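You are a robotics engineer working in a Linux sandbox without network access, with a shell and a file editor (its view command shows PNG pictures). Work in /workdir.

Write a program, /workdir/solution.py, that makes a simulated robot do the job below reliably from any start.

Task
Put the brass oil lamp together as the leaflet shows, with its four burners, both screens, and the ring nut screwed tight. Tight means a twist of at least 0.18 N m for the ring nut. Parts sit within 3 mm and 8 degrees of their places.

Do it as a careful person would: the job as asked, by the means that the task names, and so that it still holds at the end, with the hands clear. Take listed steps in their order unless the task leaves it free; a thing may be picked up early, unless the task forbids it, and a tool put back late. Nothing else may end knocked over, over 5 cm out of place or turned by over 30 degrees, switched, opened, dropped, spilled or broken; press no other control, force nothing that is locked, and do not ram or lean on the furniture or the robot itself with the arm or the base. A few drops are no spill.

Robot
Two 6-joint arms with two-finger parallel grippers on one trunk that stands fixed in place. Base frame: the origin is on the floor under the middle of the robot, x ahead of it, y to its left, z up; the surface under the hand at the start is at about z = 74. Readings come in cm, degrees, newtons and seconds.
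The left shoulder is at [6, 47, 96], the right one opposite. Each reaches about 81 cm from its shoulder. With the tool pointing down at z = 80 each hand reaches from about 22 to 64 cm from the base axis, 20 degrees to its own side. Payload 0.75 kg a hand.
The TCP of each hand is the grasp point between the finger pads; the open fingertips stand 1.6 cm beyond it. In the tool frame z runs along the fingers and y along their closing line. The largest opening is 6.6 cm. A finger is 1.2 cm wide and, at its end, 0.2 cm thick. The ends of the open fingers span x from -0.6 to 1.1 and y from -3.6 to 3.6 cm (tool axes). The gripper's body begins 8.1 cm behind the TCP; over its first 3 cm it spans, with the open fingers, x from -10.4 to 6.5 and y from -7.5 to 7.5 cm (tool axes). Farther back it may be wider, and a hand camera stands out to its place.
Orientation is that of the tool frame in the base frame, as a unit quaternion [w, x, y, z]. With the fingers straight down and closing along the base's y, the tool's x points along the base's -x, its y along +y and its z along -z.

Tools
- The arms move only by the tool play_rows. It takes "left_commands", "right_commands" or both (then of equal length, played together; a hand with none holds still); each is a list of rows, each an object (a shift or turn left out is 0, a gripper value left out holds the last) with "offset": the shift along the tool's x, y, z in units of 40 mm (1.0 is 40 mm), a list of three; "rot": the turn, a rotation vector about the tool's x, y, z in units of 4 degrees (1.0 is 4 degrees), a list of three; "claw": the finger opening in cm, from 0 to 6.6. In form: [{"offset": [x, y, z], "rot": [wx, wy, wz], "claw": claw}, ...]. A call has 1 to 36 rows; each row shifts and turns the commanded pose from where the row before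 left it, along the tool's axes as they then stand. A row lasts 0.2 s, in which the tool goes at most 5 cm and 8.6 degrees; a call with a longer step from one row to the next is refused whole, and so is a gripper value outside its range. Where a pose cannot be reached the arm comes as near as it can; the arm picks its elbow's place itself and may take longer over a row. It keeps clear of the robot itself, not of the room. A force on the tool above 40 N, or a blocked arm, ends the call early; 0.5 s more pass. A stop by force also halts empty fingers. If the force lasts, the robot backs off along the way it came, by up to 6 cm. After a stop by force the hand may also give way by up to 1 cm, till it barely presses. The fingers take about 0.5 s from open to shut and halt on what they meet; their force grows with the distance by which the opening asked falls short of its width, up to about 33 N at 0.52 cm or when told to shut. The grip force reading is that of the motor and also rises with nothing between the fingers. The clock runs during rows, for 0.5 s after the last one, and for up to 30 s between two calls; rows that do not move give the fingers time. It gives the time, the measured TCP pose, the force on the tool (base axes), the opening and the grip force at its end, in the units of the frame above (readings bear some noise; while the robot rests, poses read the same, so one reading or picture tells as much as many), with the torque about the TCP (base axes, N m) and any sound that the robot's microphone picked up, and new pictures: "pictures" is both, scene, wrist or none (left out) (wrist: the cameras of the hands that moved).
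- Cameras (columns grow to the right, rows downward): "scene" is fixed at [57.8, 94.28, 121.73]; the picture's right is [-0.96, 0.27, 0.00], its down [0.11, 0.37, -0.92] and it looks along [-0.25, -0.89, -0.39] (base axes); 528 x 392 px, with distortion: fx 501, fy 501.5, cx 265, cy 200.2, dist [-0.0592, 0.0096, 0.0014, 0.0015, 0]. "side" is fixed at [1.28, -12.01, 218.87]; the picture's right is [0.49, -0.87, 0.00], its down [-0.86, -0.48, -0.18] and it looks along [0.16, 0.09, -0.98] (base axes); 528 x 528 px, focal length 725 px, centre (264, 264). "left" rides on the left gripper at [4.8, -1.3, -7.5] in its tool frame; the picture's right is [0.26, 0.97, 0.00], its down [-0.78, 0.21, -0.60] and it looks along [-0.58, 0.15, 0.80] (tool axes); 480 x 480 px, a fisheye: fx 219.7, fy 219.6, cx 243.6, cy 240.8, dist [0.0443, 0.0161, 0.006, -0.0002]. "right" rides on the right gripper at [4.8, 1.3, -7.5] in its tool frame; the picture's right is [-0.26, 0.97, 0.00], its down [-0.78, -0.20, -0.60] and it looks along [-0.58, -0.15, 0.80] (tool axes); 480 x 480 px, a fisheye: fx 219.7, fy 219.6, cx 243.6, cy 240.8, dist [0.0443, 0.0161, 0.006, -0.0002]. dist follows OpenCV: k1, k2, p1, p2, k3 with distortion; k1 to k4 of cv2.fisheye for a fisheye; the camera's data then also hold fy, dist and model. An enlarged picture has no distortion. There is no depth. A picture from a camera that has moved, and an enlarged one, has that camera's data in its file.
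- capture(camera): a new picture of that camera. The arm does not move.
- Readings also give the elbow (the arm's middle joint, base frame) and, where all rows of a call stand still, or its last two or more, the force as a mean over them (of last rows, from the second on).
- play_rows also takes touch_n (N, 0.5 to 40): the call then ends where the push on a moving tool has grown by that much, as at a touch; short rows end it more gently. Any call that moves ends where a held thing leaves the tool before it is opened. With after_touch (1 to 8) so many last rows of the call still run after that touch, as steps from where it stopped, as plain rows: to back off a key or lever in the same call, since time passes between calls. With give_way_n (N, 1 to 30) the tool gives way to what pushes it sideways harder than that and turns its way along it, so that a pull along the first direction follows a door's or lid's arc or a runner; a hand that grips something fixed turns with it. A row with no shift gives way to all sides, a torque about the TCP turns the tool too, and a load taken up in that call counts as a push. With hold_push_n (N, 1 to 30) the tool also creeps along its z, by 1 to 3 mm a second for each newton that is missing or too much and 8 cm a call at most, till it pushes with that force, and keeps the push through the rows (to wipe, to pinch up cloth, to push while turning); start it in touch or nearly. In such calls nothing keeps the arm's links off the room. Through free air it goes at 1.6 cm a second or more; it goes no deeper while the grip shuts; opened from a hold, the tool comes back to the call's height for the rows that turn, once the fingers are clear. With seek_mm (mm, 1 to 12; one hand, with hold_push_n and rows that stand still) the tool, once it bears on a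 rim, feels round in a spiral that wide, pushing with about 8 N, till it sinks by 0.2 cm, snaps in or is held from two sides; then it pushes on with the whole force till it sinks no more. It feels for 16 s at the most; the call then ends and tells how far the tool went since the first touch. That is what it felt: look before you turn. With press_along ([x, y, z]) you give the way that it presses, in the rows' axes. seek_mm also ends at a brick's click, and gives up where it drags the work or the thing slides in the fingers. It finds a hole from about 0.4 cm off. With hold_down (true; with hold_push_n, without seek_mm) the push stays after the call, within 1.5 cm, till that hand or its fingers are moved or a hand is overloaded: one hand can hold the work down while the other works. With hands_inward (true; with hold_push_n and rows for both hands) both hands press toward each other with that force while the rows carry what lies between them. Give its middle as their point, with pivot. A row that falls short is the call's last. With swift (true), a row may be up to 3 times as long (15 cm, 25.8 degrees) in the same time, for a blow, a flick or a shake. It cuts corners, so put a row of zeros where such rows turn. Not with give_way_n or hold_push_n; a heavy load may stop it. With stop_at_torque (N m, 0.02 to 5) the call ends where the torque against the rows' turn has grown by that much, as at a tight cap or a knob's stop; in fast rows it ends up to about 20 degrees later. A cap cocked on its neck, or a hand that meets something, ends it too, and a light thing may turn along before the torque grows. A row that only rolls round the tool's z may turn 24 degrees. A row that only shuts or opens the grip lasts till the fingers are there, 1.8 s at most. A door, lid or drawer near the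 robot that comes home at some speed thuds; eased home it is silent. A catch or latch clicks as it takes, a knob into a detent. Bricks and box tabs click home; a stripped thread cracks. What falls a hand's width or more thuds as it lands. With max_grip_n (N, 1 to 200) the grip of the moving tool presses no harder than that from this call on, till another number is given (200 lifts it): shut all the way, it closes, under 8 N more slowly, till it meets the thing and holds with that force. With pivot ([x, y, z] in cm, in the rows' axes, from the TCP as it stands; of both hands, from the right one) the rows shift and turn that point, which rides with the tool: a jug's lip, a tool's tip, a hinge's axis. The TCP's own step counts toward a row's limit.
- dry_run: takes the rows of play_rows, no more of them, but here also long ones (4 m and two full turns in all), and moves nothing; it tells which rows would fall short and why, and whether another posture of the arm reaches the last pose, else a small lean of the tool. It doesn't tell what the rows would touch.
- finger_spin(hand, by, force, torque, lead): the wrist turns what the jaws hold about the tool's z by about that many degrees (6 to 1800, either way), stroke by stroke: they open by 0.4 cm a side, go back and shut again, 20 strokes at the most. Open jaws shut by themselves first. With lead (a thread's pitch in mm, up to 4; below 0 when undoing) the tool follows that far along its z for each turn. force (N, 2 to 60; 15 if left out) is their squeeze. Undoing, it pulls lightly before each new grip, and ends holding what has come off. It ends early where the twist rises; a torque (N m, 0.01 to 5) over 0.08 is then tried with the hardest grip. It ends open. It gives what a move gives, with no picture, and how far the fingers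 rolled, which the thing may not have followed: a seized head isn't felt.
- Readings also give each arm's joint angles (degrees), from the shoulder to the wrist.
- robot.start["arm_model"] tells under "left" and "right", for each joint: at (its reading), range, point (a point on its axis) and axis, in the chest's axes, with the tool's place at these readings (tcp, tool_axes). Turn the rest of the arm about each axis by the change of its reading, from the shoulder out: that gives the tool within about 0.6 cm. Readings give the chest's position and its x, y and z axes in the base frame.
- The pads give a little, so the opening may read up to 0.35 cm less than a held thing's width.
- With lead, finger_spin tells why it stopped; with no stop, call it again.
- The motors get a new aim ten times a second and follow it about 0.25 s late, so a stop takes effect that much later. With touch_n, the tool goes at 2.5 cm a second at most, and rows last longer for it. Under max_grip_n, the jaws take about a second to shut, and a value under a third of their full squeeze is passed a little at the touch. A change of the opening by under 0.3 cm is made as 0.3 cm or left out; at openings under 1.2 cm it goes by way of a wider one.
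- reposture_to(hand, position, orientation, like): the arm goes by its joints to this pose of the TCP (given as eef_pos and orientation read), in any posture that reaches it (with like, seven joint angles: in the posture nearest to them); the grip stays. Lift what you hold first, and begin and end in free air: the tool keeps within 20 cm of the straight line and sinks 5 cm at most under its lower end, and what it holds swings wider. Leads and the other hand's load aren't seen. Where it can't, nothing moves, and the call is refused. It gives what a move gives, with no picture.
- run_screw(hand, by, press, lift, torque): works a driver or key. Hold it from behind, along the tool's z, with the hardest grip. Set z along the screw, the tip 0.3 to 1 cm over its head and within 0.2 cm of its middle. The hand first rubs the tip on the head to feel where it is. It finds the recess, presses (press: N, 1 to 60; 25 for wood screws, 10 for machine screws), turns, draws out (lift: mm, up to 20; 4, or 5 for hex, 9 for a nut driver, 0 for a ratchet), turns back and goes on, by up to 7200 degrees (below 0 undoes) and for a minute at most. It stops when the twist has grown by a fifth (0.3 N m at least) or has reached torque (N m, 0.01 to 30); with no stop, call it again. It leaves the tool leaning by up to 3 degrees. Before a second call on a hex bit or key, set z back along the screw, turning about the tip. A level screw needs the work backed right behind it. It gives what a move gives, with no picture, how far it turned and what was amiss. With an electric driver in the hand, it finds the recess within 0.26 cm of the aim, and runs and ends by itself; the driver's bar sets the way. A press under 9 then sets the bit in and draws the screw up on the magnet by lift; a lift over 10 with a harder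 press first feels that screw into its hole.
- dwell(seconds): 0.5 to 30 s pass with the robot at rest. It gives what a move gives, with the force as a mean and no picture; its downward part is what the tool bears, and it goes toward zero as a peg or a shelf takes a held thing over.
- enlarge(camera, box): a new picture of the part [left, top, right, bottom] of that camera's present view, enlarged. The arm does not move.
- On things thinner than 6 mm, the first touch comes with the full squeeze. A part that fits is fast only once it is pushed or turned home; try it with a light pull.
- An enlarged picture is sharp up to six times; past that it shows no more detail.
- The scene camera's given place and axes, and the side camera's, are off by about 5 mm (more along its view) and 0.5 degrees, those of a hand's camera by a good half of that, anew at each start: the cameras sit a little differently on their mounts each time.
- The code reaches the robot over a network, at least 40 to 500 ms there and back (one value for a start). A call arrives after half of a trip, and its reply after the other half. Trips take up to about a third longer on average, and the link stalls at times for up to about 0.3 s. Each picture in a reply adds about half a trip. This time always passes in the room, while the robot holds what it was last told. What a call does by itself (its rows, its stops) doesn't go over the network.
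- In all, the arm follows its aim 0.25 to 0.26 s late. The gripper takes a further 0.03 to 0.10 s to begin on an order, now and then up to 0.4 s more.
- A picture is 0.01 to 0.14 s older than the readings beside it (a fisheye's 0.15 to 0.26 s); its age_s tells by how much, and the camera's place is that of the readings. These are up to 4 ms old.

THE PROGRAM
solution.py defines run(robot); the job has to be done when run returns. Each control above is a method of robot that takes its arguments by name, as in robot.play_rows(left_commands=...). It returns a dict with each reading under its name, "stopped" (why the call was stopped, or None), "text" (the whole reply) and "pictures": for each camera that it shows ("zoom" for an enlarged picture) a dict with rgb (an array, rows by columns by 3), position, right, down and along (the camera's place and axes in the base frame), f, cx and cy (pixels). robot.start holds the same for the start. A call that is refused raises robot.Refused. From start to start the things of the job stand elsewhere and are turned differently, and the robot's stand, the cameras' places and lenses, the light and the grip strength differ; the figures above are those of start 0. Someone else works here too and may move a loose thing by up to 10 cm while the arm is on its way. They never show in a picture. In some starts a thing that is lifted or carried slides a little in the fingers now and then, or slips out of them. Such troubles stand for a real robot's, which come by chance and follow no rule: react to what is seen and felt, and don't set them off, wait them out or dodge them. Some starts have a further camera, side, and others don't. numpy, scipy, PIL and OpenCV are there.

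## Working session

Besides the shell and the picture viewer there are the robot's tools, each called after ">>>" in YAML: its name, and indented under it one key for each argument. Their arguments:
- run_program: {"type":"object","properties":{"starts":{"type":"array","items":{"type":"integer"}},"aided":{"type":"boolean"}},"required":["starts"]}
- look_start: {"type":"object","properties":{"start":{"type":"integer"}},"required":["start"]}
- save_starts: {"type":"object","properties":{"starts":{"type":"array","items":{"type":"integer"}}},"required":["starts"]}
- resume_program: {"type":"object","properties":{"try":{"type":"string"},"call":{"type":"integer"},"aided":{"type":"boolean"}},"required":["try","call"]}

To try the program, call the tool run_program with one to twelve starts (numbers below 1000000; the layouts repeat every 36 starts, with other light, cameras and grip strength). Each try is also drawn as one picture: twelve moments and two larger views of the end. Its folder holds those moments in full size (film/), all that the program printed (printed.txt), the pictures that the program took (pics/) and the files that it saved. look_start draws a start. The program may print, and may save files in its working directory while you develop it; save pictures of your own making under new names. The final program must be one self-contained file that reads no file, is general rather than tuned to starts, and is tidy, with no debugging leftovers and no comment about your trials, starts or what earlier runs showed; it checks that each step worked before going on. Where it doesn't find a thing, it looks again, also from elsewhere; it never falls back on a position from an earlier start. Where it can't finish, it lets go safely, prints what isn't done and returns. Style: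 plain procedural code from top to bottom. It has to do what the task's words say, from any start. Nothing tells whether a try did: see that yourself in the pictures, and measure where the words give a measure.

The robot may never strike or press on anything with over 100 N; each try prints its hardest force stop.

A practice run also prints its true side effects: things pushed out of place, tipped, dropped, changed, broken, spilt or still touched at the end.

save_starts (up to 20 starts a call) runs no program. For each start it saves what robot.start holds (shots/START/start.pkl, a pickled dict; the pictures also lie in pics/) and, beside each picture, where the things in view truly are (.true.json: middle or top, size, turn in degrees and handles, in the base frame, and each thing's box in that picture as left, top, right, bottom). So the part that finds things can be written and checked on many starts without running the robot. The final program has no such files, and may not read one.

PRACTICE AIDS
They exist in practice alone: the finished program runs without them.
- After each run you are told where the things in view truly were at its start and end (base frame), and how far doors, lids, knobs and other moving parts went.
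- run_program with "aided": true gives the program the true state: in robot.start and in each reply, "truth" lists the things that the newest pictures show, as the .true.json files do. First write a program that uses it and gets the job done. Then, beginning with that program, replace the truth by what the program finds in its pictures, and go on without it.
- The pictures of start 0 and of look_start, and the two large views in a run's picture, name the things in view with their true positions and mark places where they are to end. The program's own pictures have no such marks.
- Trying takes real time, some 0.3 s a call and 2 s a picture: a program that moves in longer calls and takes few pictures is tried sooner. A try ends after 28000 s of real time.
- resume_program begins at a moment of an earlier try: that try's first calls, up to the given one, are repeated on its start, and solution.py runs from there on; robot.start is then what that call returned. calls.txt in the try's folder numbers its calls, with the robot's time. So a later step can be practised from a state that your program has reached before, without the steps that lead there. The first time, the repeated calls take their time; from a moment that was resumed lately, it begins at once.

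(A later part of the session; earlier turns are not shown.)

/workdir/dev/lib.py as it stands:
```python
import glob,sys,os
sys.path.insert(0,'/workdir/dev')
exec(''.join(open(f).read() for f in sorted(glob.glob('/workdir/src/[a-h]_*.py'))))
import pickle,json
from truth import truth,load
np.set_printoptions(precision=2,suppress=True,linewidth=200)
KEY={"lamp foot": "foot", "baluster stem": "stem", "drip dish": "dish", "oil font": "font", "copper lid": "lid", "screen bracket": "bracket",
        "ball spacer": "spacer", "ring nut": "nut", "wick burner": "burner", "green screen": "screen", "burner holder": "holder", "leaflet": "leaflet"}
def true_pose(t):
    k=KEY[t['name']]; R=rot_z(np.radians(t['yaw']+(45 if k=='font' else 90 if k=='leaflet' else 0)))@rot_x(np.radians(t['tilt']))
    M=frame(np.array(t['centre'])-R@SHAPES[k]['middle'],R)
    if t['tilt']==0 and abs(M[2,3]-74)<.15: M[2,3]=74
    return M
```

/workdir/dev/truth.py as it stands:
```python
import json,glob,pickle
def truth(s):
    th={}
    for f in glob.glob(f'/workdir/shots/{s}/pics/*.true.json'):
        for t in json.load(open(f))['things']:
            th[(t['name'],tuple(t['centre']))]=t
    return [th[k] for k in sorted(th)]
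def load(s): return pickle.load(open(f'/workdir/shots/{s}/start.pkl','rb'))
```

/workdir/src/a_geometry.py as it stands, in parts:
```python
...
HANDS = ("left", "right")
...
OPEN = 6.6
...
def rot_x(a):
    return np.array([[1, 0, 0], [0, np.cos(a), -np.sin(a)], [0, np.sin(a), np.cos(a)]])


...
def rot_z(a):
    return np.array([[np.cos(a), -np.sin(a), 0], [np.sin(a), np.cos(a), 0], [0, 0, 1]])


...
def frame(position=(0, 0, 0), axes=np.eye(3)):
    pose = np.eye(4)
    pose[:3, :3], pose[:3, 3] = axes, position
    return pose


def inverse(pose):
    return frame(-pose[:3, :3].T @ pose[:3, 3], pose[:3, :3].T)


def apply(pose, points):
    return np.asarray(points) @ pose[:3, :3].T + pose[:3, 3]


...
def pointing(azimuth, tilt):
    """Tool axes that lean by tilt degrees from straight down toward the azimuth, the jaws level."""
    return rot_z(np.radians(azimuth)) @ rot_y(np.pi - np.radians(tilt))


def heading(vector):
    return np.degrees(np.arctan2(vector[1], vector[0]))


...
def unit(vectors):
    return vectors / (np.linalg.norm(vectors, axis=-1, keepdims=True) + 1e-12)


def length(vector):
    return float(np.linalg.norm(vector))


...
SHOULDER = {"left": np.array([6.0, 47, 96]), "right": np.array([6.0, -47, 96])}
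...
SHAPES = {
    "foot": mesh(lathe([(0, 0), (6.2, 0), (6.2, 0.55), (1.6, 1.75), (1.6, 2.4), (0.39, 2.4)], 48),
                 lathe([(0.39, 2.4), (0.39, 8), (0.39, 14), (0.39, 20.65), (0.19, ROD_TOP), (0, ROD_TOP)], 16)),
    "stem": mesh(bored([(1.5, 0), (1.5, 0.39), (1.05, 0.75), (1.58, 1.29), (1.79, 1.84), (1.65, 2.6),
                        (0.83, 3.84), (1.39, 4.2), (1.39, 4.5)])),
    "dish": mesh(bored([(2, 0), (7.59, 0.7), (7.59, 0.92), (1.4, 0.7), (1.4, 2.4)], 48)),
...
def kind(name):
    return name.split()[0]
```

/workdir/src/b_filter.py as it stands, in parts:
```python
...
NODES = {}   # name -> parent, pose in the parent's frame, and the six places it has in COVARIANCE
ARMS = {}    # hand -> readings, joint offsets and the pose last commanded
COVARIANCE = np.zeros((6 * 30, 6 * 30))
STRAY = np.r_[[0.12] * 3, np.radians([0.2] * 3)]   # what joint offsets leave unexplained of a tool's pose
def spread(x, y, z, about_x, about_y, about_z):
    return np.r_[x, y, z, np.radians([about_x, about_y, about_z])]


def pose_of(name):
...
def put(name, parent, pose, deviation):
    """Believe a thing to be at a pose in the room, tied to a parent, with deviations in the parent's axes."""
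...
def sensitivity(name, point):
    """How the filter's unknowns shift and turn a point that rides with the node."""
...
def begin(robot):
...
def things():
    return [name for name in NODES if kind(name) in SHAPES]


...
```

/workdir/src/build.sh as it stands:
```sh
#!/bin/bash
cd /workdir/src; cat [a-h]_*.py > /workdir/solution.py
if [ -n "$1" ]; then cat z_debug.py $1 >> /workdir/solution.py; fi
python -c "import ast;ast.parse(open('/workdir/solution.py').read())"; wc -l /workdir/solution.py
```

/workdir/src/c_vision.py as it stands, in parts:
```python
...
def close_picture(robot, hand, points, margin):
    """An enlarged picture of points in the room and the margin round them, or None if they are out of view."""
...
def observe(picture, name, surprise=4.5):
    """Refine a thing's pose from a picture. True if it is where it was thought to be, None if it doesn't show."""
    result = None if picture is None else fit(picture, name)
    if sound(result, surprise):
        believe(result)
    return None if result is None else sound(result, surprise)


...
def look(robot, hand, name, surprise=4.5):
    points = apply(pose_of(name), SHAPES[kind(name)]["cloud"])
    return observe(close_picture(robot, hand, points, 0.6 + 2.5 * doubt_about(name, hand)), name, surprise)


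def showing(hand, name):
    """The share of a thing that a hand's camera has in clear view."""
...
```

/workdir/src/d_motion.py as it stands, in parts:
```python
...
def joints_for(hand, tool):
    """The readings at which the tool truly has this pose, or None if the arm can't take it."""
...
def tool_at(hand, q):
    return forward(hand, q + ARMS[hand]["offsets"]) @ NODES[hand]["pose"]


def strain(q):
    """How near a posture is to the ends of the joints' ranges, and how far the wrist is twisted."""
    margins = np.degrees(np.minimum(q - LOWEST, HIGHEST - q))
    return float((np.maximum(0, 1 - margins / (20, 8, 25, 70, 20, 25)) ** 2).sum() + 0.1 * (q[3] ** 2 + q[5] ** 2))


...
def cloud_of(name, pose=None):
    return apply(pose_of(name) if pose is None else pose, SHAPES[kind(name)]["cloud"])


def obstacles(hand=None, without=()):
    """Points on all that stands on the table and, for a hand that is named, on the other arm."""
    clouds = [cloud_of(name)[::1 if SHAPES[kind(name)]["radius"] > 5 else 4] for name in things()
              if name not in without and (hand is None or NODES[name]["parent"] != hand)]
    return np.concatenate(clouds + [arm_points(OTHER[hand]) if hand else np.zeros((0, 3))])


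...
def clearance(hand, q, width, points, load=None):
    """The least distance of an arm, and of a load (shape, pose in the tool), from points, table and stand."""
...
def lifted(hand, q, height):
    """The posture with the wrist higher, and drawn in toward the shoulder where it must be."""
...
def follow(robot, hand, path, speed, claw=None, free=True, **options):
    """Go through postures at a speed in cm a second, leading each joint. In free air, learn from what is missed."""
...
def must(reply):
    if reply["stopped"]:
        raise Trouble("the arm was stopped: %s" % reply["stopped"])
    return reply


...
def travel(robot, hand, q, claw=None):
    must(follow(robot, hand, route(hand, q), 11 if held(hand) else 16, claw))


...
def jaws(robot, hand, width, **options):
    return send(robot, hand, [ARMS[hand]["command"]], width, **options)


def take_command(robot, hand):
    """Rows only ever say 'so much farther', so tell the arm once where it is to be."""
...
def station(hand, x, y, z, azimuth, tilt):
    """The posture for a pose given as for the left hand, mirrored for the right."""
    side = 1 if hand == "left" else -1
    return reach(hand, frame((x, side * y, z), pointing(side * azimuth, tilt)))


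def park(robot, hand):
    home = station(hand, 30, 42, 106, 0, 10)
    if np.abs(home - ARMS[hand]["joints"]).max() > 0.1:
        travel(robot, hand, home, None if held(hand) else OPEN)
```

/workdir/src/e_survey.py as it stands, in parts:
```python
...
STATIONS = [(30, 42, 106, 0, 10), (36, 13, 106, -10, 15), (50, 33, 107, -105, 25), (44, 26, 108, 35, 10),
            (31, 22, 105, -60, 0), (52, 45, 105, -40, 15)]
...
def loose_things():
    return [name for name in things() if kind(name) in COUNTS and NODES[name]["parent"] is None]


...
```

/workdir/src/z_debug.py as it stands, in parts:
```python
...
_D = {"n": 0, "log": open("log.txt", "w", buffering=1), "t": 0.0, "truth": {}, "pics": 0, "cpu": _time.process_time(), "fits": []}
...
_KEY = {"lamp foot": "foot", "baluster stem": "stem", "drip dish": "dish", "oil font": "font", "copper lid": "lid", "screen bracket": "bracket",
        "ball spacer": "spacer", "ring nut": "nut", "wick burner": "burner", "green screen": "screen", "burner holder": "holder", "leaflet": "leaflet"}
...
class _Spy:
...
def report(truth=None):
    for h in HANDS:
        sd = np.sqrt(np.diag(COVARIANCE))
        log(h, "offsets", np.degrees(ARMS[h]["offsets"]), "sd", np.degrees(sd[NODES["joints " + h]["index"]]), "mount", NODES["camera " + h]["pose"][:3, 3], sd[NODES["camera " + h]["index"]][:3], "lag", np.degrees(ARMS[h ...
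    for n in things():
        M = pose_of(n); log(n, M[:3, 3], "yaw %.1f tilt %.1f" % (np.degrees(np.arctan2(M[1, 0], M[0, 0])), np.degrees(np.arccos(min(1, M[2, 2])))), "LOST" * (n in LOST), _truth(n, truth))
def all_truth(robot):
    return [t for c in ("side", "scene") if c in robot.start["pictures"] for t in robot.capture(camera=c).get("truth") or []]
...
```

View /workdir/runs/015_start1/film.png

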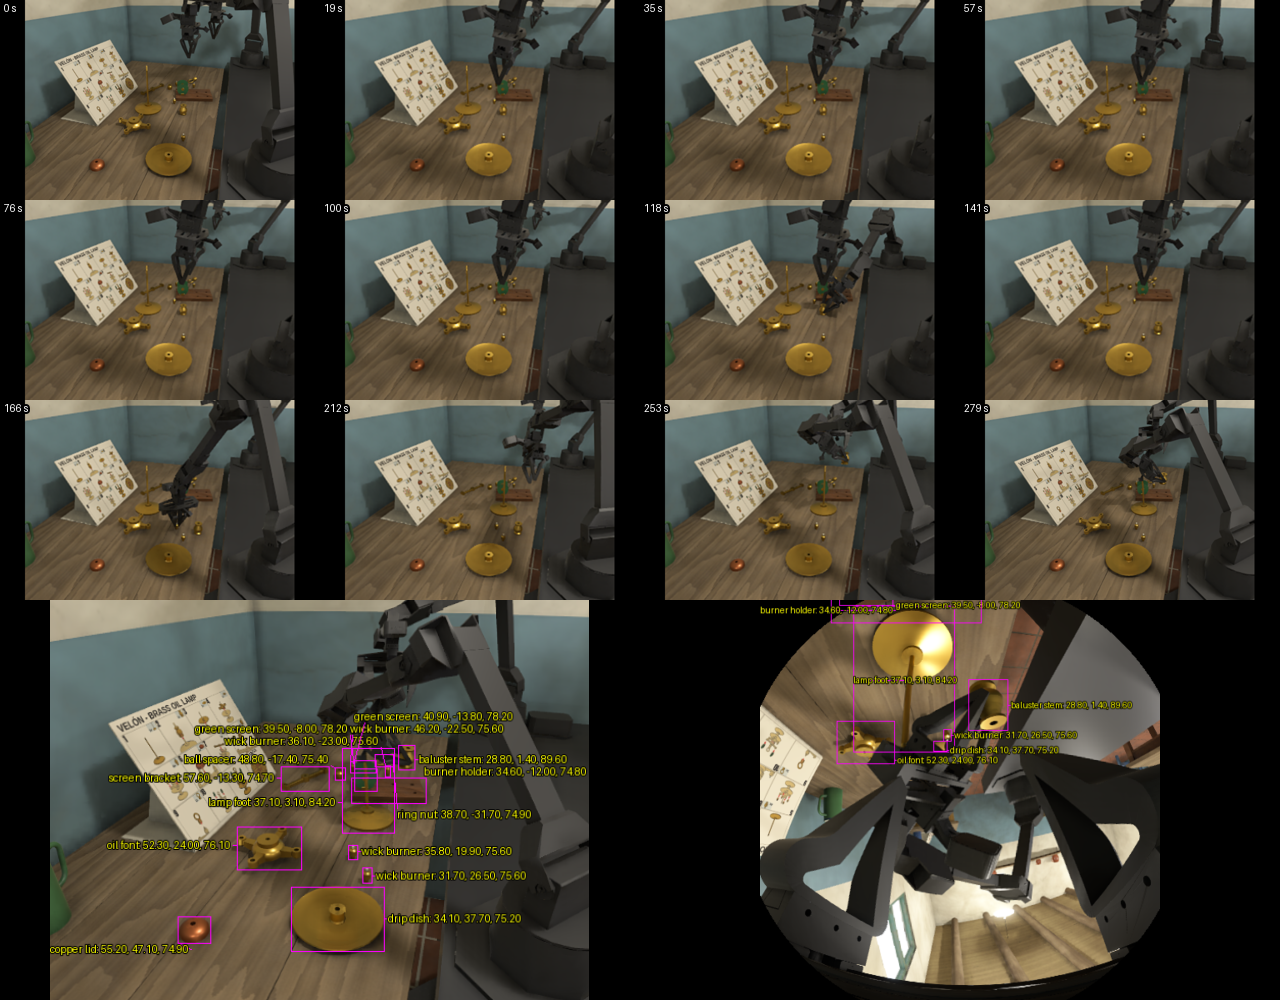

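```bash
cd /workdir; awk '$1>=176 && $1<=251' runs/015_start1/log.txt | grep "fit f\|  ->" | cut -c1-170 | grep -A1 "foot" | head -30; echo; sed -n '/STATE survey/,/offsets/p' runs/015_start2/log.txt | cut -c1-170 | head -24; echo; sed -n '/> pick burner 2/,/offsets/p' runs/015_start0/log.txt | cut -c1-170 | tail -22
```

```text
 179.9   fit f083 pic 78 left foot: e0.80 f0.96 s1.0 n337
 179.9      -> foot at [54.87  9.15 74.01] moved [0.02 0.03 0.  ] [ 0.01  0.   -0.  ] 
 181.9   fit f084 pic 79 left foot: e0.80 f0.93 s1.5 n342
 181.9      -> foot at [54.84  9.07 74.01] moved [-0.03 -0.07  0.  ] [ 0.02 -0.01  0.01] 
 199.4   fit f085 pic 80 left foot: e0.81 f0.97 s2.1 n319
 199.4      -> foot at [31.16  3.46 74.  ] moved [0.03 0.15 0.  ] [-0.01  0.01 -0.  ] 
 215.9   fit f086 pic 81 left stem: e0.77 f0.93 s1.7 n237
--
 250.0   fit f091 pic 86 right foot: e0.13 f0.46 s5.4 n305 BAD
 250.0   fit f092 pic 87 left foot: e0.05 f0.00 s3.5 n45 BAD
 250.0   fit f093 pic 87 left stem: e0.75 f0.86 s0.2 n284
--
 250.0   fit f094 pic 88 right foot: e0.15 f0.30 s4.3 n98 BAD
 250.0   fit f095 pic 88 right stem: e0.12 f0.08 s2.4 n179 BAD

  86.3 STATE survey call 96
  86.3 table [22.  0. 74.]
  86.3 > check_foot
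  96.2   move right call 97 [ 39.92  11.23 101.04] az 59 tilt 45 miss [ 0.1  -0.08  0.07] 0.3 F [-9.5, -17.3, -4.6] w 6.6
  96.2   fit f077 pic 78 right foot: e0.79 f0.93 s1.2 n189
  96.2      -> foot at [39.8  10.91 74.  ] moved [-0.07 -0.48 -0.  ] [ 0.03 -0.01 -0.  ] 
  96.2 site [30.2  7.5 74. ] []
  96.2 > slide_foot
  96.2 > grasp foot
 102.3   move right call 99 [41.41  4.69 85.68] az 105 tilt 55 miss [-0.06 -0.01  0.25] 0.1 F [1.9, 3.3, 3.6] w 2.79
 102.3   fit f078 pic 79 right foot: e0.77 f0.93 s3.4 n203
 102.3 > find_again right foot
 102.3 > scan right
 102.3   fit f079 pic 81 right dish: e0.43 f0.77 s4.5 n246 BAD
 102.3   fit f080 pic 82 right dish: e0.64 f0.82 s4.5 n378 BAD
 102.3   fit f081 pic 83 right font: e0.55 f0.83 s6.1 n264 BAD
 102.3   fit f082 pic 84 right font: e0.64 f0.83 s2.7 n195
 102.3      -> font at [56.07 26.5  74.  ] moved [ 1.27 -2.15 -0.  ] [ 0.05  0.   -1.35] 
 102.3   fit f083 pic 85 right burner 1: e0.72 f0.78 s5.3 n147 BAD
 102.3   fit f084 pic 86 right burner 1: e0.71 f0.77 s1.9 n148
 102.3      -> burner 1 at [45.9  25.63 74.  ] moved [ 1.01 -1.46 -0.  ] [ 0.   -0.01  0.  ] 
 102.3   fit f085 pic 87 right burner 2: e0.67 f0.71 s7.5 n144 BAD
 102.3   fit f086 pic 88 right burner 2: e0.66 f0.74 s2.1 n84
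 102.3      -> burner 2 at [50.67  9.58 73.99] moved [-0.19 -2.04 -0.01] [ 0.01 -0.01  0.  ] 

 357.7   fit f215 pic 162 left burner 2: e0.67 f0.62 s0.5 n211
 357.7      -> burner 2 at [33.77  9.09 74.  ] moved [ 0.14 -0.12 -0.  ] [ 0. -0.  0.] 
 359.8   move left call 269 [33.7   9.22 81.62] az -91 tilt 20 miss [-0.07  0.12 -0.04] 0.3 F [0.4, -0.9, 4.9] w 3.58
 361.4   move left call 270 [33.87  9.01 79.76] az -90 tilt 20 miss [ 0.1  -0.09  0.1 ] 0.4 F [2.2, -1.8, 5.5] w 3.58
 361.4   fit f216 pic 163 left burner 2: e0.59 f0.62 s0.5 n389
 361.4      -> burner 2 at [33.75  9.08 74.  ] moved [-0.01 -0.01 -0.  ] [ 0. -0.  0.] 
 363.4   move left call 272 [33.75  9.16 78.21] az -90 tilt 20 miss [-0.    0.07  0.05] 0.1 F [1.9, -2.9, 3.2] w 3.58
 363.4   fit f217 pic 164 left burner 2: e0.58 f0.62 s0.5 n210
 363.4      -> burner 2 at [33.75  9.07 74.  ] moved [-0.01 -0.   -0.  ] [0. 0. 0.] 
 364.9   move left call 274 [33.74  9.12 77.57] az -89 tilt 20 miss [-0.01  0.04  0.  ] 0.3 F [-5.2, 5.3, 3.3] w 3.58
 365.9   move left call 275 [33.68  9.13 77.14] az -90 tilt 20 miss [-0.07  0.04 -0.08] 0.3 F [-6.6, 7.7, 4.4] w 3.58
 366.9   jaws left 0 -> 1.41 33.7 [-5.9, 5.2, 3.6]
 369.3   move left call 277 [33.68  8.94 81.07] az -90 tilt 20 miss [-0.   -0.02 -0.07] 0.2 F [-0.7, 1.6, -7.0] w 1.41
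 369.3   fit f218 pic 165 left burner 2: e0.51 f0.61 s0.7 n161
 369.3      -> burner 2 at [33.68  8.95 77.96] moved [ 0.   -0.1   0.03] [ 0.08 -0.01  0.01] 
 369.3 > place left burner 2
 374.0   move left call 279 [22.77  3.67 92.63] az -60 tilt 20 miss [ 0.03 -0.17  0.02] 0.1 F [5.2, -13.4, -0.7] w 1.41
 374.0   fit f219 pic 166 left burner 2: e0.45 f0.72 s0.2 n171 BAD
 374.0   fit f220 pic 167 left burner 2: e0.18 f0.67 s3.1 n315 BAD
 374.0   fit f221 pic 168 left burner 2: e0.20 f0.94 s13.4 n366 BAD
 374.0 < place TROUBLE the burner 2 has slipped
 374.0 left offsets [-0.05 -0.02  0.04  0.2   1.01 -0.54] sd [0.11 0.15 0.21 0.09 0.13 0.24] mount [ 5.16 -0.91 -7.52] [0.02 0.03 0.04] lag [[0.0, -0.23, 0.2, -0.04, -0.1
```

```bash
cd /workdir; cat dev/j3.py | head -60; echo ------; cat src/x_j2.py; sed -n '1,/STATE survey/p' runs/015_start2/log.txt | grep -A1 "fit f" | grep -v "^--" | grep -B1 -- "->" | grep -v "^--" | paste - - | awk '{print $1,$3,$6,$7,$8,$9,$10,$11,$12,$13,$14,$15,$16,$17,$18,$19,$20,$21,$22,$23,$24,$25,$26}' | cut -c1-150 | tail -32; grep offsets runs/015_start*/log.txt | cut -c1-150
```

```text
from lib import *
E=[]
for s in range(36):
    st=load(s)
    for h in HANDS:
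        a=np.array(st[h+'_joint angles'])[[0,1,3,4,5,6]]; q=np.degrees(solve_joints(h,read_tool(st,h)))
        sg=np.array([-1,1,1,-1,1,-1]) if h=='left' else np.ones(6)
        if s<3: print(h,a,q)
        T=forward(h,np.radians(a*sg)); d=difference(read_tool(st,h),T)
        cam=camera_pose(st['pictures'][h]); m=difference(inverse(read_tool(st,h))@cam,np.eye(4)); m2=difference(inverse(T)@cam,np.eye(4))
        E.append(np.r_[q-a*sg,d[:3],np.degrees(d[3:]),m[:3],np.degrees(m[3:]),m2[:3],np.degrees(m2[3:])])
E=np.array(E); print(E[::2].mean(0).reshape(4,6),'\n',E[::2].std(0).reshape(4,6))
------
def run(robot):
    robot = _Spy(robot); out = []
    begin(robot); rng = np.random.default_rng(int(robot.start["left_eef_pos"][0] * 100))
    for hand in HANDS:
        arm = ARMS[hand]; side = 1 if hand == "left" else -1
        follow(robot, hand, [lifted(hand, arm["joints"], 8), station(hand, 30, 42, 106, 0, 10)], 16); take_command(robot, hand)
    for hand in HANDS:
        arm = ARMS[hand]; side = 1 if hand == "left" else -1; n = 0
        while n < 14:
            az, r = rng.uniform(-60, -5), rng.uniform(28, 72)
            p = SHOULDER[hand] + (r * np.cos(np.radians(az)), side * r * np.sin(np.radians(az)), rng.uniform(-11, 10))
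            q = joints_for(hand, frame(p, pointing(side * az + rng.uniform(-40, 40), rng.uniform(0, 55))))
            if q is None or strain(q) > 0.8 or not 24 < p[0] < 52 or side * p[1] < 22 and p[2] < 101: continue
            n += 1
            follow(robot, hand, [lifted(hand, arm["joints"], max(0, 104 - pose_of(hand)[2, 3])), lifted(hand, q, max(0, 104 - p[2])), q], 20)
            for s in (-1, 1, -1, 1):
                a = solve_joints(hand, arm["command"]); b = q + np.radians([1, 2, 1.2, 1.5, 1.5, 1.5]) * s + np.radians([0, -1, -0.3, 0, 0, 0]); before = arm["joints"]
                rp = send(robot, hand, [forward(hand, x) for x in np.linspace(a, b, 5)[1:]] + [forward(hand, b)])
                out.append((hand, s, solve_joints(hand, arm["command"]), arm["joints"], before, rp[hand + "_wrist_force"]))
        follow(robot, hand, [lifted(hand, arm["joints"], max(0, 106 - pose_of(hand)[2, 3])), station(hand, 30, 42, 106, 0, 10)], 20)
    _pickle.dump(out, open("j.pkl", "wb"))
6.8 f001 left left: e0.82 f0.86 s1.1 n216 8.5 jaws left 6.6 -> 6.6 0.0 [-2.3, 0.3, -1.0]     
15.4 f003 right right: e0.83 f0.92 s1.7 n218 16.9 jaws right 6.6 -> 6.6 0.0 [-0.6, -0.6, 0.3]     
38.7 f029 left foot: e0.69 f0.90 s4.4 n430 38.7 -> foot at [40.98 12.14 74. ] moved [-0.09 1.56 0. ] [-0.01 0.01
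38.7 f032 left stem: e0.76 f0.97 s1.4 n229 38.7 -> stem at [53.05 7.39 74. ] moved [ 0.07 -0.15 -0. ] [
38.7 f033 left lid: e0.79 f0.84 s1.0 n93 38.7 -> lid at [60.57 43.91 74. ] moved [0.07 0.02 0. ] [ 0.
38.7 f034 left burner 1: e0.75 f0.69 s1.5 n88 38.7 -> burner 1 at [45.72 28.17 74. ] moved [-0.02 0.03 -0. ]
38.7 f035 left burner 2: e0.69 f0.67 s1.1 n106 38.7 -> burner 2 at [52.12 12.77 74. ] moved [ 0.02 -0.06 -0.
56.6 f045 right foot: e0.80 f0.95 s2.9 n181 56.6 -> foot at [37.41 10.26 74.01] moved [-3.69 -1.84 -0. ] [ 0.01 -0.01
56.6 f047 right bracket: e0.72 f0.91 s4.1 n246 56.6 -> bracket at [ 49.8 -23.33 74. ] moved [-4.18 -1.95 0. ] [-0.
56.6 f049 right screen 1: e0.74 f0.89 s2.8 n210 56.6 -> screen 1 at [ 42.02 -10.01 74.6 ] moved [-3.17 -2.02 -0.
56.6 f051 right screen 2: e0.72 f0.75 s2.6 n202 56.6 -> screen 2 at [42.12 -4.02 74.6 ] moved [-2.68 -2.01 -0. ]
56.6 f053 right stem: e0.76 f0.97 s2.5 n224 56.6 -> stem at [50.64 5.39 74. ] moved [-2.51 -1.99 -0. ] [ 0.02
56.6 f055 right burner 2: e0.73 f0.72 s2.1 n69 56.6 -> burner 2 at [50.01 10.82 74. ] moved [-2.07 -1.94 -0. ]
72.3 f058 left foot: e0.80 f0.98 s4.0 n248 72.3 -> foot at [40.03 11.48 74.01] moved [1.1 0.33 0. ] [ 0.01 0.04
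72.3 f059 left font: e0.77 f0.95 s2.5 n289 72.3 -> font at [55.1 29.11 74. ] moved [ 0.01 -0.26 0. ] [
72.3 f061 left nut: e0.80 f0.99 s1.2 n203 72.3 -> nut at [61.14 -2.17 75.44] moved [ 0.57 1.31 -0.02] [-1. 0.92 1.37]
72.3 f063 left stem: e0.77 f0.97 s0.7 n250 72.3 -> stem at [52.27 6.72 74. ] moved [ 0.19 0.87 -0. ] [-0.
72.3 f064 left burner 1: e0.75 f0.70 s1.6 n72 72.3 -> burner 1 at [45.27 27.43 74. ] moved [-0.04 -0.02 0. ]
72.3 f066 left burner 2: e0.72 f0.71 s0.7 n98 72.3 -> burner 2 at [51.38 11.99 73.99] moved [-0.05 0.79 -0. ] [-0.01
86.3 f068 right bracket: e0.77 f0.98 s2.3 n340 86.3 -> bracket at [ 52.33 -25.11 74. ] moved [ 0.89 -2.2 -0. ]
86.3 f070 right screen 1: e0.70 f0.91 s2.4 n293 86.3 -> screen 1 at [ 44.34 -10.99 74.6 ] moved [ 1.03 -1.45
86.3 f071 right screen 2: e0.77 f0.97 s4.1 n270 86.3 -> screen 2 at [42.97 -3.82 74.59] moved [-0.23 -0.19 -0. ] [
86.3 f073 right nut: e0.78 f0.99 s2.1 n218 86.3 -> nut at [60.26 -4.17 75.48] moved [-0.5 -1.54 0.04] [ 2.27 -2.36 -3.84]
86.3 f074 right spacer: e0.69 f0.78 s1.9 n144 86.3 -> spacer at [ 29.89 -21.74 74. ] moved [ 0.1 0.01 -0. ]
86.3 f076 right burner 3: e0.69 f0.72 s1.4 n88 86.3 -> burner 3 at [ 55.24 -14.03 74. ] moved [-1.17 -0.6 -0.
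runs/015_start0/log.txt: 374.0 left offsets [-0.05 -0.02  0.04  0.2   1.01 -0.54] sd [0.11 0.15 0.21 0.09 0.13 0.24] mount [ 5.16 -0.91 -7.52] [0.02 0
runs/015_start0/log.txt: 374.0 right offsets [ 0.19 -0.21 -0.1  -0.55  1.37  2.3 ] sd [0.12 0.17 0.24 0.09 0.16 0.26] mount [ 4.93  1.19 -7.36] [0.02 
runs/015_start1/log.txt: 278.5 left offsets [ 2.55  0.21 -0.32 -0.48 -1.56  1.9 ] sd [0.18 0.18 0.28 0.11 0.18 0.26] mount [ 4.78 -0.99 -7.36] [0.02 0
runs/015_start1/log.txt: 278.5 right offsets [ 1.42  0.45 -1.05 -4.27 -1.83  3.92] sd [0.23 0.24 0.4  0.15 0.27 0.33] mount [ 4.68  1.32 -7.17] [0.03 
runs/015_start2/log.txt: 231.1 left offsets [ 2.12 -0.13 -0.01 -1.37 -0.18  4.52] sd [0.19 0.23 0.33 0.1  0.21 0.29] mount [ 4.92 -1.12 -7.24] [0.03 0
runs/015_start2/log.txt: 231.1 right offsets [-0.66  1.22 -1.53  0.3   0.86  3.26] sd [0.16 0.23 0.34 0.1  0.21 0.28] mount [ 5.1   0.83 -7.4 ] [0.03 
runs/015_start3/log.txt: 783.5 left offsets [-0.95  0.05  0.02  2.1  -1.46  1.62] sd [0.08 0.11 0.16 0.07 0.1  0.21] mount [ 4.65 -1.3  -6.92] [0.02 0
runs/015_start3/log.txt: 783.5 right offsets [ 0.42  0.77 -0.8  -1.47  0.05  1.96] sd [0.07 0.12 0.19 0.07 0.12 0.22] mount [ 4.49  1.36 -7.18] [0.02 
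```

```bash
cd /workdir; ls -lt dev/*.py dev/*.pkl | awk '{print $8,$9,$5}' | head -32 | tr '\n' ';'; echo; cat dev/e3.py | cut -c1-220 | head -40; find runs -name "*.pkl" | grep -v state | tr '\n' ' '
```

```text
14:17 dev/j5.py 699;14:17 dev/j4.py 718;14:14 dev/j3.py 675;14:14 dev/j2.py 811;14:13 dev/j1.py 754;14:02 dev/p1.py 1704;13:57 dev/h1.py 596;13:48 dev/g1.py 1723;13:48 dev/lib.py 814;13:39 dev/f8.py 2681;13:33 dev/f7.py 1782;13:32 dev/f6.py 2491;13:27 dev/f5.py 1790;13:20 dev/f4.py 1778;13:20 dev/camerr.pkl 174240;13:18 dev/f3.py 2660;13:14 dev/e3.py 1158;13:13 dev/P1.pkl 1405;13:13 dev/f2.py 3263;13:13 dev/vis0.py 6781;13:12 dev/res1.pkl 149452263;13:12 dev/f1.py 1203;13:12 dev/models0.py 3117;13:07 dev/e2.py 1486;13:07 dev/kin.py 4800;13:04 dev/e1.py 1891;13:00 dev/grid.py 608;12:58 dev/truth.py 323;12:55 dev/mont.py 491;
def run(robot):
    init(robot); rng=np.random.default_rng(int(robot.start['left_eef_pos'][0]*100))
    th={t['name']:np.array(t['centre']) for t in robot.start['truth']}
    goj(robot,'left',down([25,35,108],-20,0)); goj(robot,'right',down([25,-35,108],20,0))
    c=th['green screen']; snap(robot,'scene','screen_scene',c,4)
    for h in SH:
        k=0
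        for w in (6.6,3.0,1.5):
            play(robot,h,[CMD[h]]*2,claw=w); snap(robot,h,'%s_fing%d'%(h,w*10),pose(LAST['r'],h)[:3,3],5); snap(robot,h,'%s_fingfull%d'%(h,w*10))
        play(robot,h,[CMD[h]]*2,claw=6.6)
        while k<22:
            p=np.array([rng.uniform(25,48),-SG[h]*rng.uniform(-5,35),rng.uniform(100,106)])
            tilt=rng.uniform(0,50); flip=rng.random()<.4
            M=down(p,az_of(h,p)+rng.uniform(-70,70),tilt*(1 if flip else .6),flip)
            if rng.random()<.4: M=down(p,rng.uniform(-180,180),0)
            q=ik(h,M)
            if q is None or abs(q[5])>2.9 or q[4]>2.1 or abs(q[3])>1.3 or q[2]<.4: continue
            goj(robot,h,M); play(robot,h,[M]); snap(robot,h,'%s_%02d'%(h,k)); k+=1
        goj(robot,h,down([25,-35*SG[h],108],20*SG[h],0))
    done()
runs/010_start7/fits.pkl runs/010_start7/hand2.pkl runs/010_start7/hand0.pkl runs/010_start7/hand1.pkl runs/008_start7/log.pkl runs/006_start5/log.pkl runs/008_start13/log.pkl runs/009_start7/fits.pkl runs/009_start0/fits.pkl runs/012_start1/j.pkl runs/006_start3/log.pkl runs/006_start1/log.pkl runs/012_start0/j.pkl runs/008_start2/log.pkl runs/010_start0/fits.pkl runs/010_start0/hand2.pkl runs/010_start0/hand0.pkl runs/010_start0/hand1.pkl runs/008_start11/log.pkl runs/013_start2/j.pkl runs/007_start5/log.pkl runs/013_start1/j.pkl runs/013_start0/j.pkl 
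```

```bash
cd /workdir; cat dev/f7.py | cut -c1-240; echo -----; cat dev/f8.py | cut -c1-240; rm -f dev/res1.pkl; cd dev; timeout 200 python f7.py 2>&1 | tail -30 | cut -c1-200
```

```text
from vis0 import *
from truth import *
np.set_printoptions(precision=2,suppress=True,linewidth=200)
H0=np.zeros((400,500)); H1=np.zeros((400,500)); H2=np.zeros((400,500)); med=[]
def tablecol(p):
    im=cv2.GaussianBlur(p['rgb'].astype(np.float32),(0,0),0.8)
    g=np.stack(np.meshgrid(np.arange(28,58,1.),np.arange(-45,45,1.),[74.]),-1).reshape(-1,3)
    u=pix(p,app(inv(campose(p)),g)).round().astype(int); u=u[(u[:,0]>60)&(u[:,0]<420)&(u[:,1]>30)&(u[:,1]<200)]
    return np.median(np.log(im[u[:,1],u[:,0]]+4),0),im
for s in range(36):
    for h in SH:
        p=load(s)['pictures'][h]; m,im=tablecol(p); L=np.log(im+4).reshape(-1,3)
        med.append([m.mean(),(m[0]+m[1])/2-m[2],m[0]-m[1]])
        for H,A in((H0,L),(H1,L-m+np.log([100,80,55]))):
            k=L.mean(1)>3.2; y=(A[k,0]+A[k,1])/2-A[k,2]; r=A[k,0]-A[k,1]
            H+=np.histogram2d(-r,y,[400,500],[[-1.1,.9],[-.5,2]])[0]
        A=L-m+np.log([100,80,55]); y=(A[:,0]+A[:,1])/2-A[:,2]
        H2+=np.histogram2d(-A.mean(1),y,[400,500],[[-6,-2],[-.5,2]])[0]
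med=np.array(med); print(med.mean(0),med.std(0),med.min(0),med.max(0))
o=[]
for H in(H0,H1,H2):
    im=cv2.applyColorMap((np.log1p(H)/np.log1p(H.max())*255).astype(np.uint8),cv2.COLORMAP_TURBO)
    for v in np.arange(-.5,2,.25): cv2.putText(im,'%.2f'%v,(int((v+.5)*200),395),0,.35,(255,255,255)); im[380:,int((v+.5)*200)]=255
    for v in np.arange(-.8,1.1,.2): cv2.putText(im,'%.1f'%(v if H is not H2 else 6-(1.1-v)*2),(0,int((1.1-v)*200)+3),0,.35,(255,255,255))
    o.append(im)
cv2.imwrite('g.png',np.hstack(o))
for s in(2,7):
    LOG,PICS=pickle.load(open(f'/workdir/runs/008_start{s}/log.pkl','rb'))
    a=np.array([tablecol(p)[0] for p in PICS if p['name'].startswith('left_0')]); print(np.c_[a.mean(1),(a[:,0]+a[:,1])/2-a[:,2],a[:,0]-a[:,1]].T)
-----
from vis0 import *
Q=dict(y0=.8,z0=1.7,y1=2.0,z1=2.5,y2=2.8,z2=4.3,y3=2.7,z3=6.,y4=1.5,z4=7.,H=7.3,t=.15,tw=.8,tt=.19,tz=2.3,br=.8,bz=4.6)
def build(q):
    g=type('o',(),q); half=[(g.y0,g.z0),(g.y1,g.z1),(g.y2,g.z2),(g.y3,g.z3),(g.y4,g.z4)]
    o=np.array(half+[(0,g.H)]+[(-y,z) for y,z in half[::-1]]); c=np.array([0,4.5])
    plate=np.array([np.c_[np.full(11,x),c+(o-c)*k] for x,k in((-g.t,0),(-g.t,1),(g.t,1),(g.t,0))])
    return mesh(plate,box_rings([(g.tt,g.tw,1.2),(g.tt,g.tw,g.tz),(0,0,g.tz)]),lathe([(0,-.2),(g.br,-.2),(g.br,.2),(0,.2)],16)@Ry(np.pi/2).T+[0,0,g.bz])
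vs=[]
for run,names in (('008_start7',['screen_scene']),('008_start11',['screen_scene']),('008_start2',['screen_scene']),('007_start5',['08_screen_0','08_screen_1','10_screen_0','10_screen_1'])):
    LOG,PICS=pickle.load(open(f'/workdir/runs/{run}/log.pkl','rb')); s=int(run.split('start')[1])
    from truth import truth
    ts=sorted([t for t in truth(s) if 'green' in t['name']],key=lambda t:-t['centre'][1])
    for p in PICS:
        if p['name'] in names:
            features(p); p['sc']=np.maximum(p['green'],p['brass']); t=ts[1 if p['name'][:2]=='10' else 0]
            M=inv(campose(p))@T(Rz(np.radians(t['yaw'])),t['centre'][:2]+[74.6]); m=build(Q)
            d=shift_search(p,contour(m,M,p),'green',40 if 'scene' in p['name'] else 100); M[:2,3]+=d*M[2,3]/p['f']; vs.append([p,M,M.copy()])
keys=list(Q); K=len(keys); q0=np.array(list(Q.values())); q=Q
for it,sg in enumerate((9,9,7,7,6,6,5,5,4,4,3,3,2.5,2,2,2,1.5,1.5,1.5,1.2,1.2)):
    m=build(q); dV=[(build({**q,k:q[k]+1e-3})['V']-m['V'])*1e3 for k in keys]
    N=K+6*len(vs); Hh=np.zeros((N,N)); b=np.zeros(N); cs=[]
    pw=np.array([3000 if k in('H','y2') or it<4 else 20. for k in keys]); Hh[:K,:K]+=np.diag(pw); b[:K]+=pw*(q0-np.array(list(q.values())))
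    for i,(p,M,M0) in enumerate(vs):
        c=contour(m,M,p); r,w=match(p,c,sg,'sc'); g,Y=jac(p,M,c); cs.append(c); w=w/sg**2*.3
        J=np.zeros((len(r),N)); J[:,K+6*i:K+6*i+6]=np.c_[g,np.cross(Y-M[:3,3],g)]
        for j in range(K): J[:,j]=(((dV[j][c['ia']]*(1-c['t'])+dV[j][c['ib']]*c['t'])@M[:3,:3].T)*g).sum(1)
        Hh+=J.T@(J*w[:,None]); b+=J.T@(w*r); sl=slice(K+6*i,K+6*i+6)
        W=np.array([0.01,0.01,3]+[1e4 if 'scene' in p['name'] else 300]*3); Hh[sl,sl]+=np.diag(W); b[sl]+=W*np.r_[M0[:3,3]-M[:3,3],vr(M0[:3,:3]@M[:3,:3].T)]
    x=np.linalg.solve(Hh,b)
    for j,k in enumerate(keys): q[k]+=x[j]
    for i,v in enumerate(vs): y=x[K+6*i:K+6*i+6]; v[1]=T(rv(y[3:])@v[1][:3,:3],v[1][:3,3]+y[:3])
print({k:round(float(v),2) for k,v in q.items()})
grid([draw(v[0],[c]) for v,c in zip(vs,cs)]+[cv2.imread('/workdir/runs/005_start1/lamp_foot_scene.png')],4,'g.png')
[4.55 0.43 0.18] [0.1  0.05 0.02] [4.27 0.34 0.12] [4.72 0.57 0.23]
[[4.67 4.64 4.5  4.52 4.49 4.36 4.41 4.48 4.58 4.57]
 [0.49 0.48 0.53 0.54 0.48 0.51 0.52 0.57 0.55 0.49]
 [0.2  0.21 0.21 0.21 0.21 0.27 0.27 0.26 0.21 0.21]]
[[4.53 4.48 4.5  4.48 4.47 4.15 4.54 4.55 4.53 4.29]
 [0.43 0.44 0.5  0.42 0.43 0.55 0.43 0.43 0.53 0.5 ]
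 [0.17 0.18 0.17 0.17 0.17 0.25 0.17 0.17 0.18 0.17]]
```

```bash
cd /workdir/src; cat > x_cal.py <<'E'
def true_pose(t):
    k=_KEY[t['name']]; R=rot_z(np.radians(t['yaw']+(45 if k=='font' else 90 if k=='leaflet' else 0)))@rot_x(np.radians(t['tilt']))
    M=frame(np.array(t['centre'])-R@SHAPES[k]['middle'],R)
    if t['tilt']==0 and abs(M[2,3]-74)<.15: M[2,3]=74
    return M
def put_truth(ts):
    for t in ts:
        k=_KEY[t['name']]; M=true_pose(t)
        same=[n for n in things() if kind(n)==k and length(pose_of(n)[:3,3]-M[:3,3])<(2 if k in('burner','screen') else 99)]
        if same and length(pose_of(same[0])[:3,3]-M[:3,3])<0.5: continue
        put(same[0] if same else k+(' %d'%(1+sum(kind(n)==k for n in things())) if k in('burner','screen') else ''),None,M,spread(.04,.04,.02,.1,.1,.4))
def run(robot):
    robot = _Spy(robot); out = []; begin(robot); rng = np.random.default_rng(int(robot.start["left_eef_pos"][0] * 100))
    put_truth(robot.start["truth"]); put_truth(all_truth(robot))
    STRAY[:] = spread(.4, .4, .4, .8, .8, .8)
    for hand in HANDS:
        must(follow(robot, hand, [lifted(hand, ARMS[hand]["joints"], h) for h in np.linspace(0, max(0, 106 - pose_of(hand)[2, 3]), 6)], 16))
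        park(robot, hand); take_command(robot, hand)
        for width in (2.0, 4, OPEN):
            jaws(robot, hand, width); observe(close_picture(robot, hand, pose_of(hand)[:3, 3], 5), hand)
    for hand in HANDS:
        n = 0; side = 1 if hand == "left" else -1
        while n < 24:
            if n < 4: q = station(hand, *STATIONS[n])
            else:
                p = np.array([rng.uniform(24, 55), side * rng.uniform(-12, 30), rng.uniform(90, 104)])
                q = joints_for(hand, frame(p, pointing(heading(p - SHOULDER[hand]) + rng.uniform(-90, 90), rng.uniform(-20, 55))))
                if q is None or strain(q) > 1.2 or clearance(hand, q, OPEN, obstacles(hand)) < 3.9: continue
                if min(np.linalg.norm(cloud_of(x) - p, axis=1).min() for x in loose_things()) < 10: continue
                cam = inverse(tool_at(hand, q) @ NODES["camera " + hand]["pose"])
                v = np.array([apply(cam, pose_of(x)[:3, 3]) for x in loose_things()])
                if ((unit(v)[:, 2] > 0.7) & (np.linalg.norm(v, axis=1) < 48)).sum() < 4: continue
            try: travel(robot, hand, q, OPEN)
            except Trouble: continue
            n += 1
            eye = pose_of("camera " + hand)[:3, 3]
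            near = [x for x in loose_things() if length(pose_of(x)[:3, 3] - eye) < 55 and showing(hand, x) > 0.75]
            good = 0
            for x in sorted(near, key=lambda x: -SHAPES[kind(x)]["radius"])[:6]:
                good += bool(look(robot, hand, x, 6)); put_truth(_D["truth"] or [])
            S = sensitivity(hand, pose_of(hand)[:3, 3])
            out.append((hand, ARMS[hand]["joints"].copy(), ARMS[hand]["sense"].copy(), pose_of("camera " + hand), sensitivity("camera " + hand, eye) @ COVARIANCE @ sensitivity("camera " + hand, eye).T, good, NODES["camera " + hand]["pose"].copy(), _D["reply"][hand + "_torque"], _D["reply"][hand + "_wrist_force"]))
        park(robot, hand)
    _pickle.dump(out, open("cal.pkl", "wb")); report()
E
./build.sh x_cal.py
```

```text
1572 /workdir/solution.py
```

>>> run_program:
  starts: [1,2,8]
  aided: true

```text
start 1: the program ran to its end; ended at 317 s after 334 calls; force stops 0; side effects: none; picture: runs/016_start1/film.png
truly, at the start (base frame, cm): lamp foot middle [52.6, 7.1, 84.5], turned -7.0 degrees; baluster stem middle [35.8, 7.2, 76.2], turned -141.0 degrees; drip dish middle [34.1, 37.7, 75.2], turned 84.0 degrees; oil font middle [52.3, 24.0, 76.1], turned 41.0 degrees; wick burner middle [31.7, 26.5, 75.6], turned -160.0 degrees; wick burner middle [36.1, -23.0, 75.6], turned -147.0 degrees; wick burner middle [46.2, -22.5, 75.6], turned -129.0 degrees; wick burner middle [42.0, -0.9, 75.6], turned 38.0 degrees; copper lid middle [55.2, 47.1, 74.9], turned -86.0 degrees; screen bracket middle [57.6, -13.3, 74.7], turned -116.0 degrees; ball spacer middle [48.8, -17.4, 75.4], turned 151.0 degrees; green screen middle [39.5, -8.0, 78.2], turned -76.0 degrees; green screen middle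 [40.9, -13.8, 78.2], turned -76.0 degrees; ring nut middle [38.7, -31.7, 74.9], turned 142.0 degrees; burner holder middle [34.6, -12.0, 74.8], turned -76.0 degrees
truly, at the end (base frame, cm): lamp foot middle [52.6, 7.1, 84.5], turned -7.0 degrees; baluster stem middle [35.8, 7.2, 76.2], turned -141.0 degrees; drip dish middle [34.1, 37.7, 75.2], turned 84.0 degrees; oil font middle [52.3, 24.0, 76.1], turned 41.0 degrees; wick burner middle [31.7, 26.5, 75.6], turned -160.0 degrees; wick burner middle [36.1, -23.0, 75.6], turned -147.0 degrees; wick burner middle [46.2, -22.5, 75.6], turned -129.0 degrees; wick burner middle [42.0, -0.9, 75.6], turned 38.0 degrees; copper lid middle [55.2, 47.1, 74.9], turned -86.0 degrees; screen bracket middle [57.6, -13.3, 74.7], turned -116.0 degrees; ball spacer middle [48.8, -17.4, 75.4], turned 151.0 degrees; green screen middle [39.5, -8.0, 78.2], turned -76.0 degrees; green screen middle [40.9, -13.8, 78.2], turned -76.0 degrees; ring nut middle [38.7, -31.7, 74.9], turned 142.0 degrees; burner holder middle [34.6, -12.0, 74.8], turned -76.0 degrees

start 2: the program ran to its end; ended at 321 s after 319 calls; force stops 0; side effects: none; picture: runs/016_start2/film.png
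truly, at the start (base frame, cm): lamp foot middle [38.2, 9.9, 84.5], turned 169.0 degrees; baluster stem middle [49.9, 4.1, 76.2], turned 169.0 degrees; drip dish middle [34.8, 39.9, 75.2], turned 122.0 degrees; oil font middle [54.1, 26.2, 76.1], turned 10.0 degrees; wick burner middle [24.6, 15.5, 75.6], turned -116.0 degrees; wick burner middle [53.5, -14.8, 75.6], turned -152.0 degrees; wick burner middle [44.2, 25.3, 75.6], turned 70.0 degrees; wick burner middle [49.4, 9.4, 75.6], turned 85.0 degrees; copper lid middle [60.3, 39.8, 74.9], turned -71.0 degrees; screen bracket middle [48.5, -24.8, 74.7], turned 31.0 degrees; ball spacer middle [27.9, -22.3, 75.4], turned -127.0 degrees; green screen middle [41.1, -5.0, 78.2], turned -91.0 degrees; green screen middle [41.0, -11.0, 78.2], turned -91.0 degrees; ring nut middle [61.1, -6.3, 74.9], turned 72.0 degrees; burner holder middle [35.3, -7.6, 74.8], turned -91.0 degrees; leaflet middle [76.4, 5.1, 87.3], turned -90.0 degrees
truly, at the end (base frame, cm): lamp foot middle [38.2, 9.9, 84.5], turned 169.0 degrees; baluster stem middle [49.9, 4.1, 76.2], turned 169.0 degrees; drip dish middle [34.8, 39.9, 75.2], turned 122.0 degrees; oil font middle [54.1, 26.2, 76.1], turned 10.0 degrees; wick burner middle [24.6, 15.5, 75.6], turned -116.0 degrees; wick burner middle [53.5, -14.8, 75.6], turned -152.0 degrees; wick burner middle [44.2, 25.3, 75.6], turned 70.0 degrees; wick burner middle [49.4, 9.4, 75.6], turned 85.0 degrees; copper lid middle [60.3, 39.8, 74.9], turned -71.0 degrees; screen bracket middle [48.5, -24.8, 74.7], turned 31.0 degrees; ball spacer middle [27.9, -22.3, 75.4], turned -127.0 degrees; green screen middle [41.1, -5.0, 78.2], turned -91.0 degrees; green screen middle [41.0, -11.0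, 78.2], turned -91.0 degrees; ring nut middle [61.1, -6.3, 74.9], turned 72.0 degrees

start 8: the program ran to its end; ended at 324 s after 325 calls; force stops 0; side effects: none; picture: runs/016_start8/film.png
truly, at the start (base frame, cm): lamp foot middle [49.3, 9.8, 84.5], turned 157.0 degrees; baluster stem middle [32.4, 16.4, 76.2], turned -145.0 degrees; drip dish middle [36.6, 53.1, 75.2], turned -96.0 degrees; oil font middle [50.1, 28.9, 76.1], turned -20.0 degrees; wick burner middle [27.6, -9.9, 75.6], turned 19.0 degrees; wick burner middle [35.3, 4.1, 75.6], turned 13.0 degrees; wick burner middle [39.9, 20.4, 75.6], turned -110.0 degrees; wick burner middle [27.4, 0.4, 75.6], turned -66.0 degrees; copper lid middle [52.5, 47.5, 74.9], turned -82.0 degrees; screen bracket middle [58.3, -8.6, 74.7], turned -73.0 degrees; ball spacer middle [28.1, -22.1, 75.4], turned -179.0 degrees; green screen middle [48.0, -5.7, 78.2], turned -94.0 degrees; green screen middle [47.5, -11.7, 78.2], turned -94.0 degrees; ring nut middle [40.6, -21.7, 74.9], turned 35.0 degrees; burner holder middle [42.0, -8.1, 74.8], turned -94.0 degrees
truly, at the end (base frame, cm): lamp foot middle [49.3, 9.8, 84.5], turned 157.0 degrees; baluster stem middle [32.4, 16.4, 76.2], turned -145.0 degrees; drip dish middle [36.6, 53.1, 75.2], turned -96.0 degrees; oil font middle [50.1, 28.9, 76.1], turned -20.0 degrees; wick burner middle [27.6, -9.9, 75.6], turned 19.0 degrees; wick burner middle [35.3, 4.1, 75.6], turned 13.0 degrees; wick burner middle [39.9, 20.4, 75.6], turned -110.0 degrees; wick burner middle [27.4, 0.4, 75.6], turned -66.0 degrees; copper lid middle [52.5, 47.5, 74.9], turned -82.0 degrees; screen bracket middle [58.3, -8.6, 74.7], turned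 -73.0 degrees; ball spacer middle [28.1, -22.1, 75.4], turned -179.0 degrees; green screen middle [48.0, -5.7, 78.2], turned -94.0 degrees; green screen middle [47.5, -11.7, 78.2], turned -94.0 degrees; ring nut middle [40.6, -21.7, 74.9], turned 35.0 degrees
```

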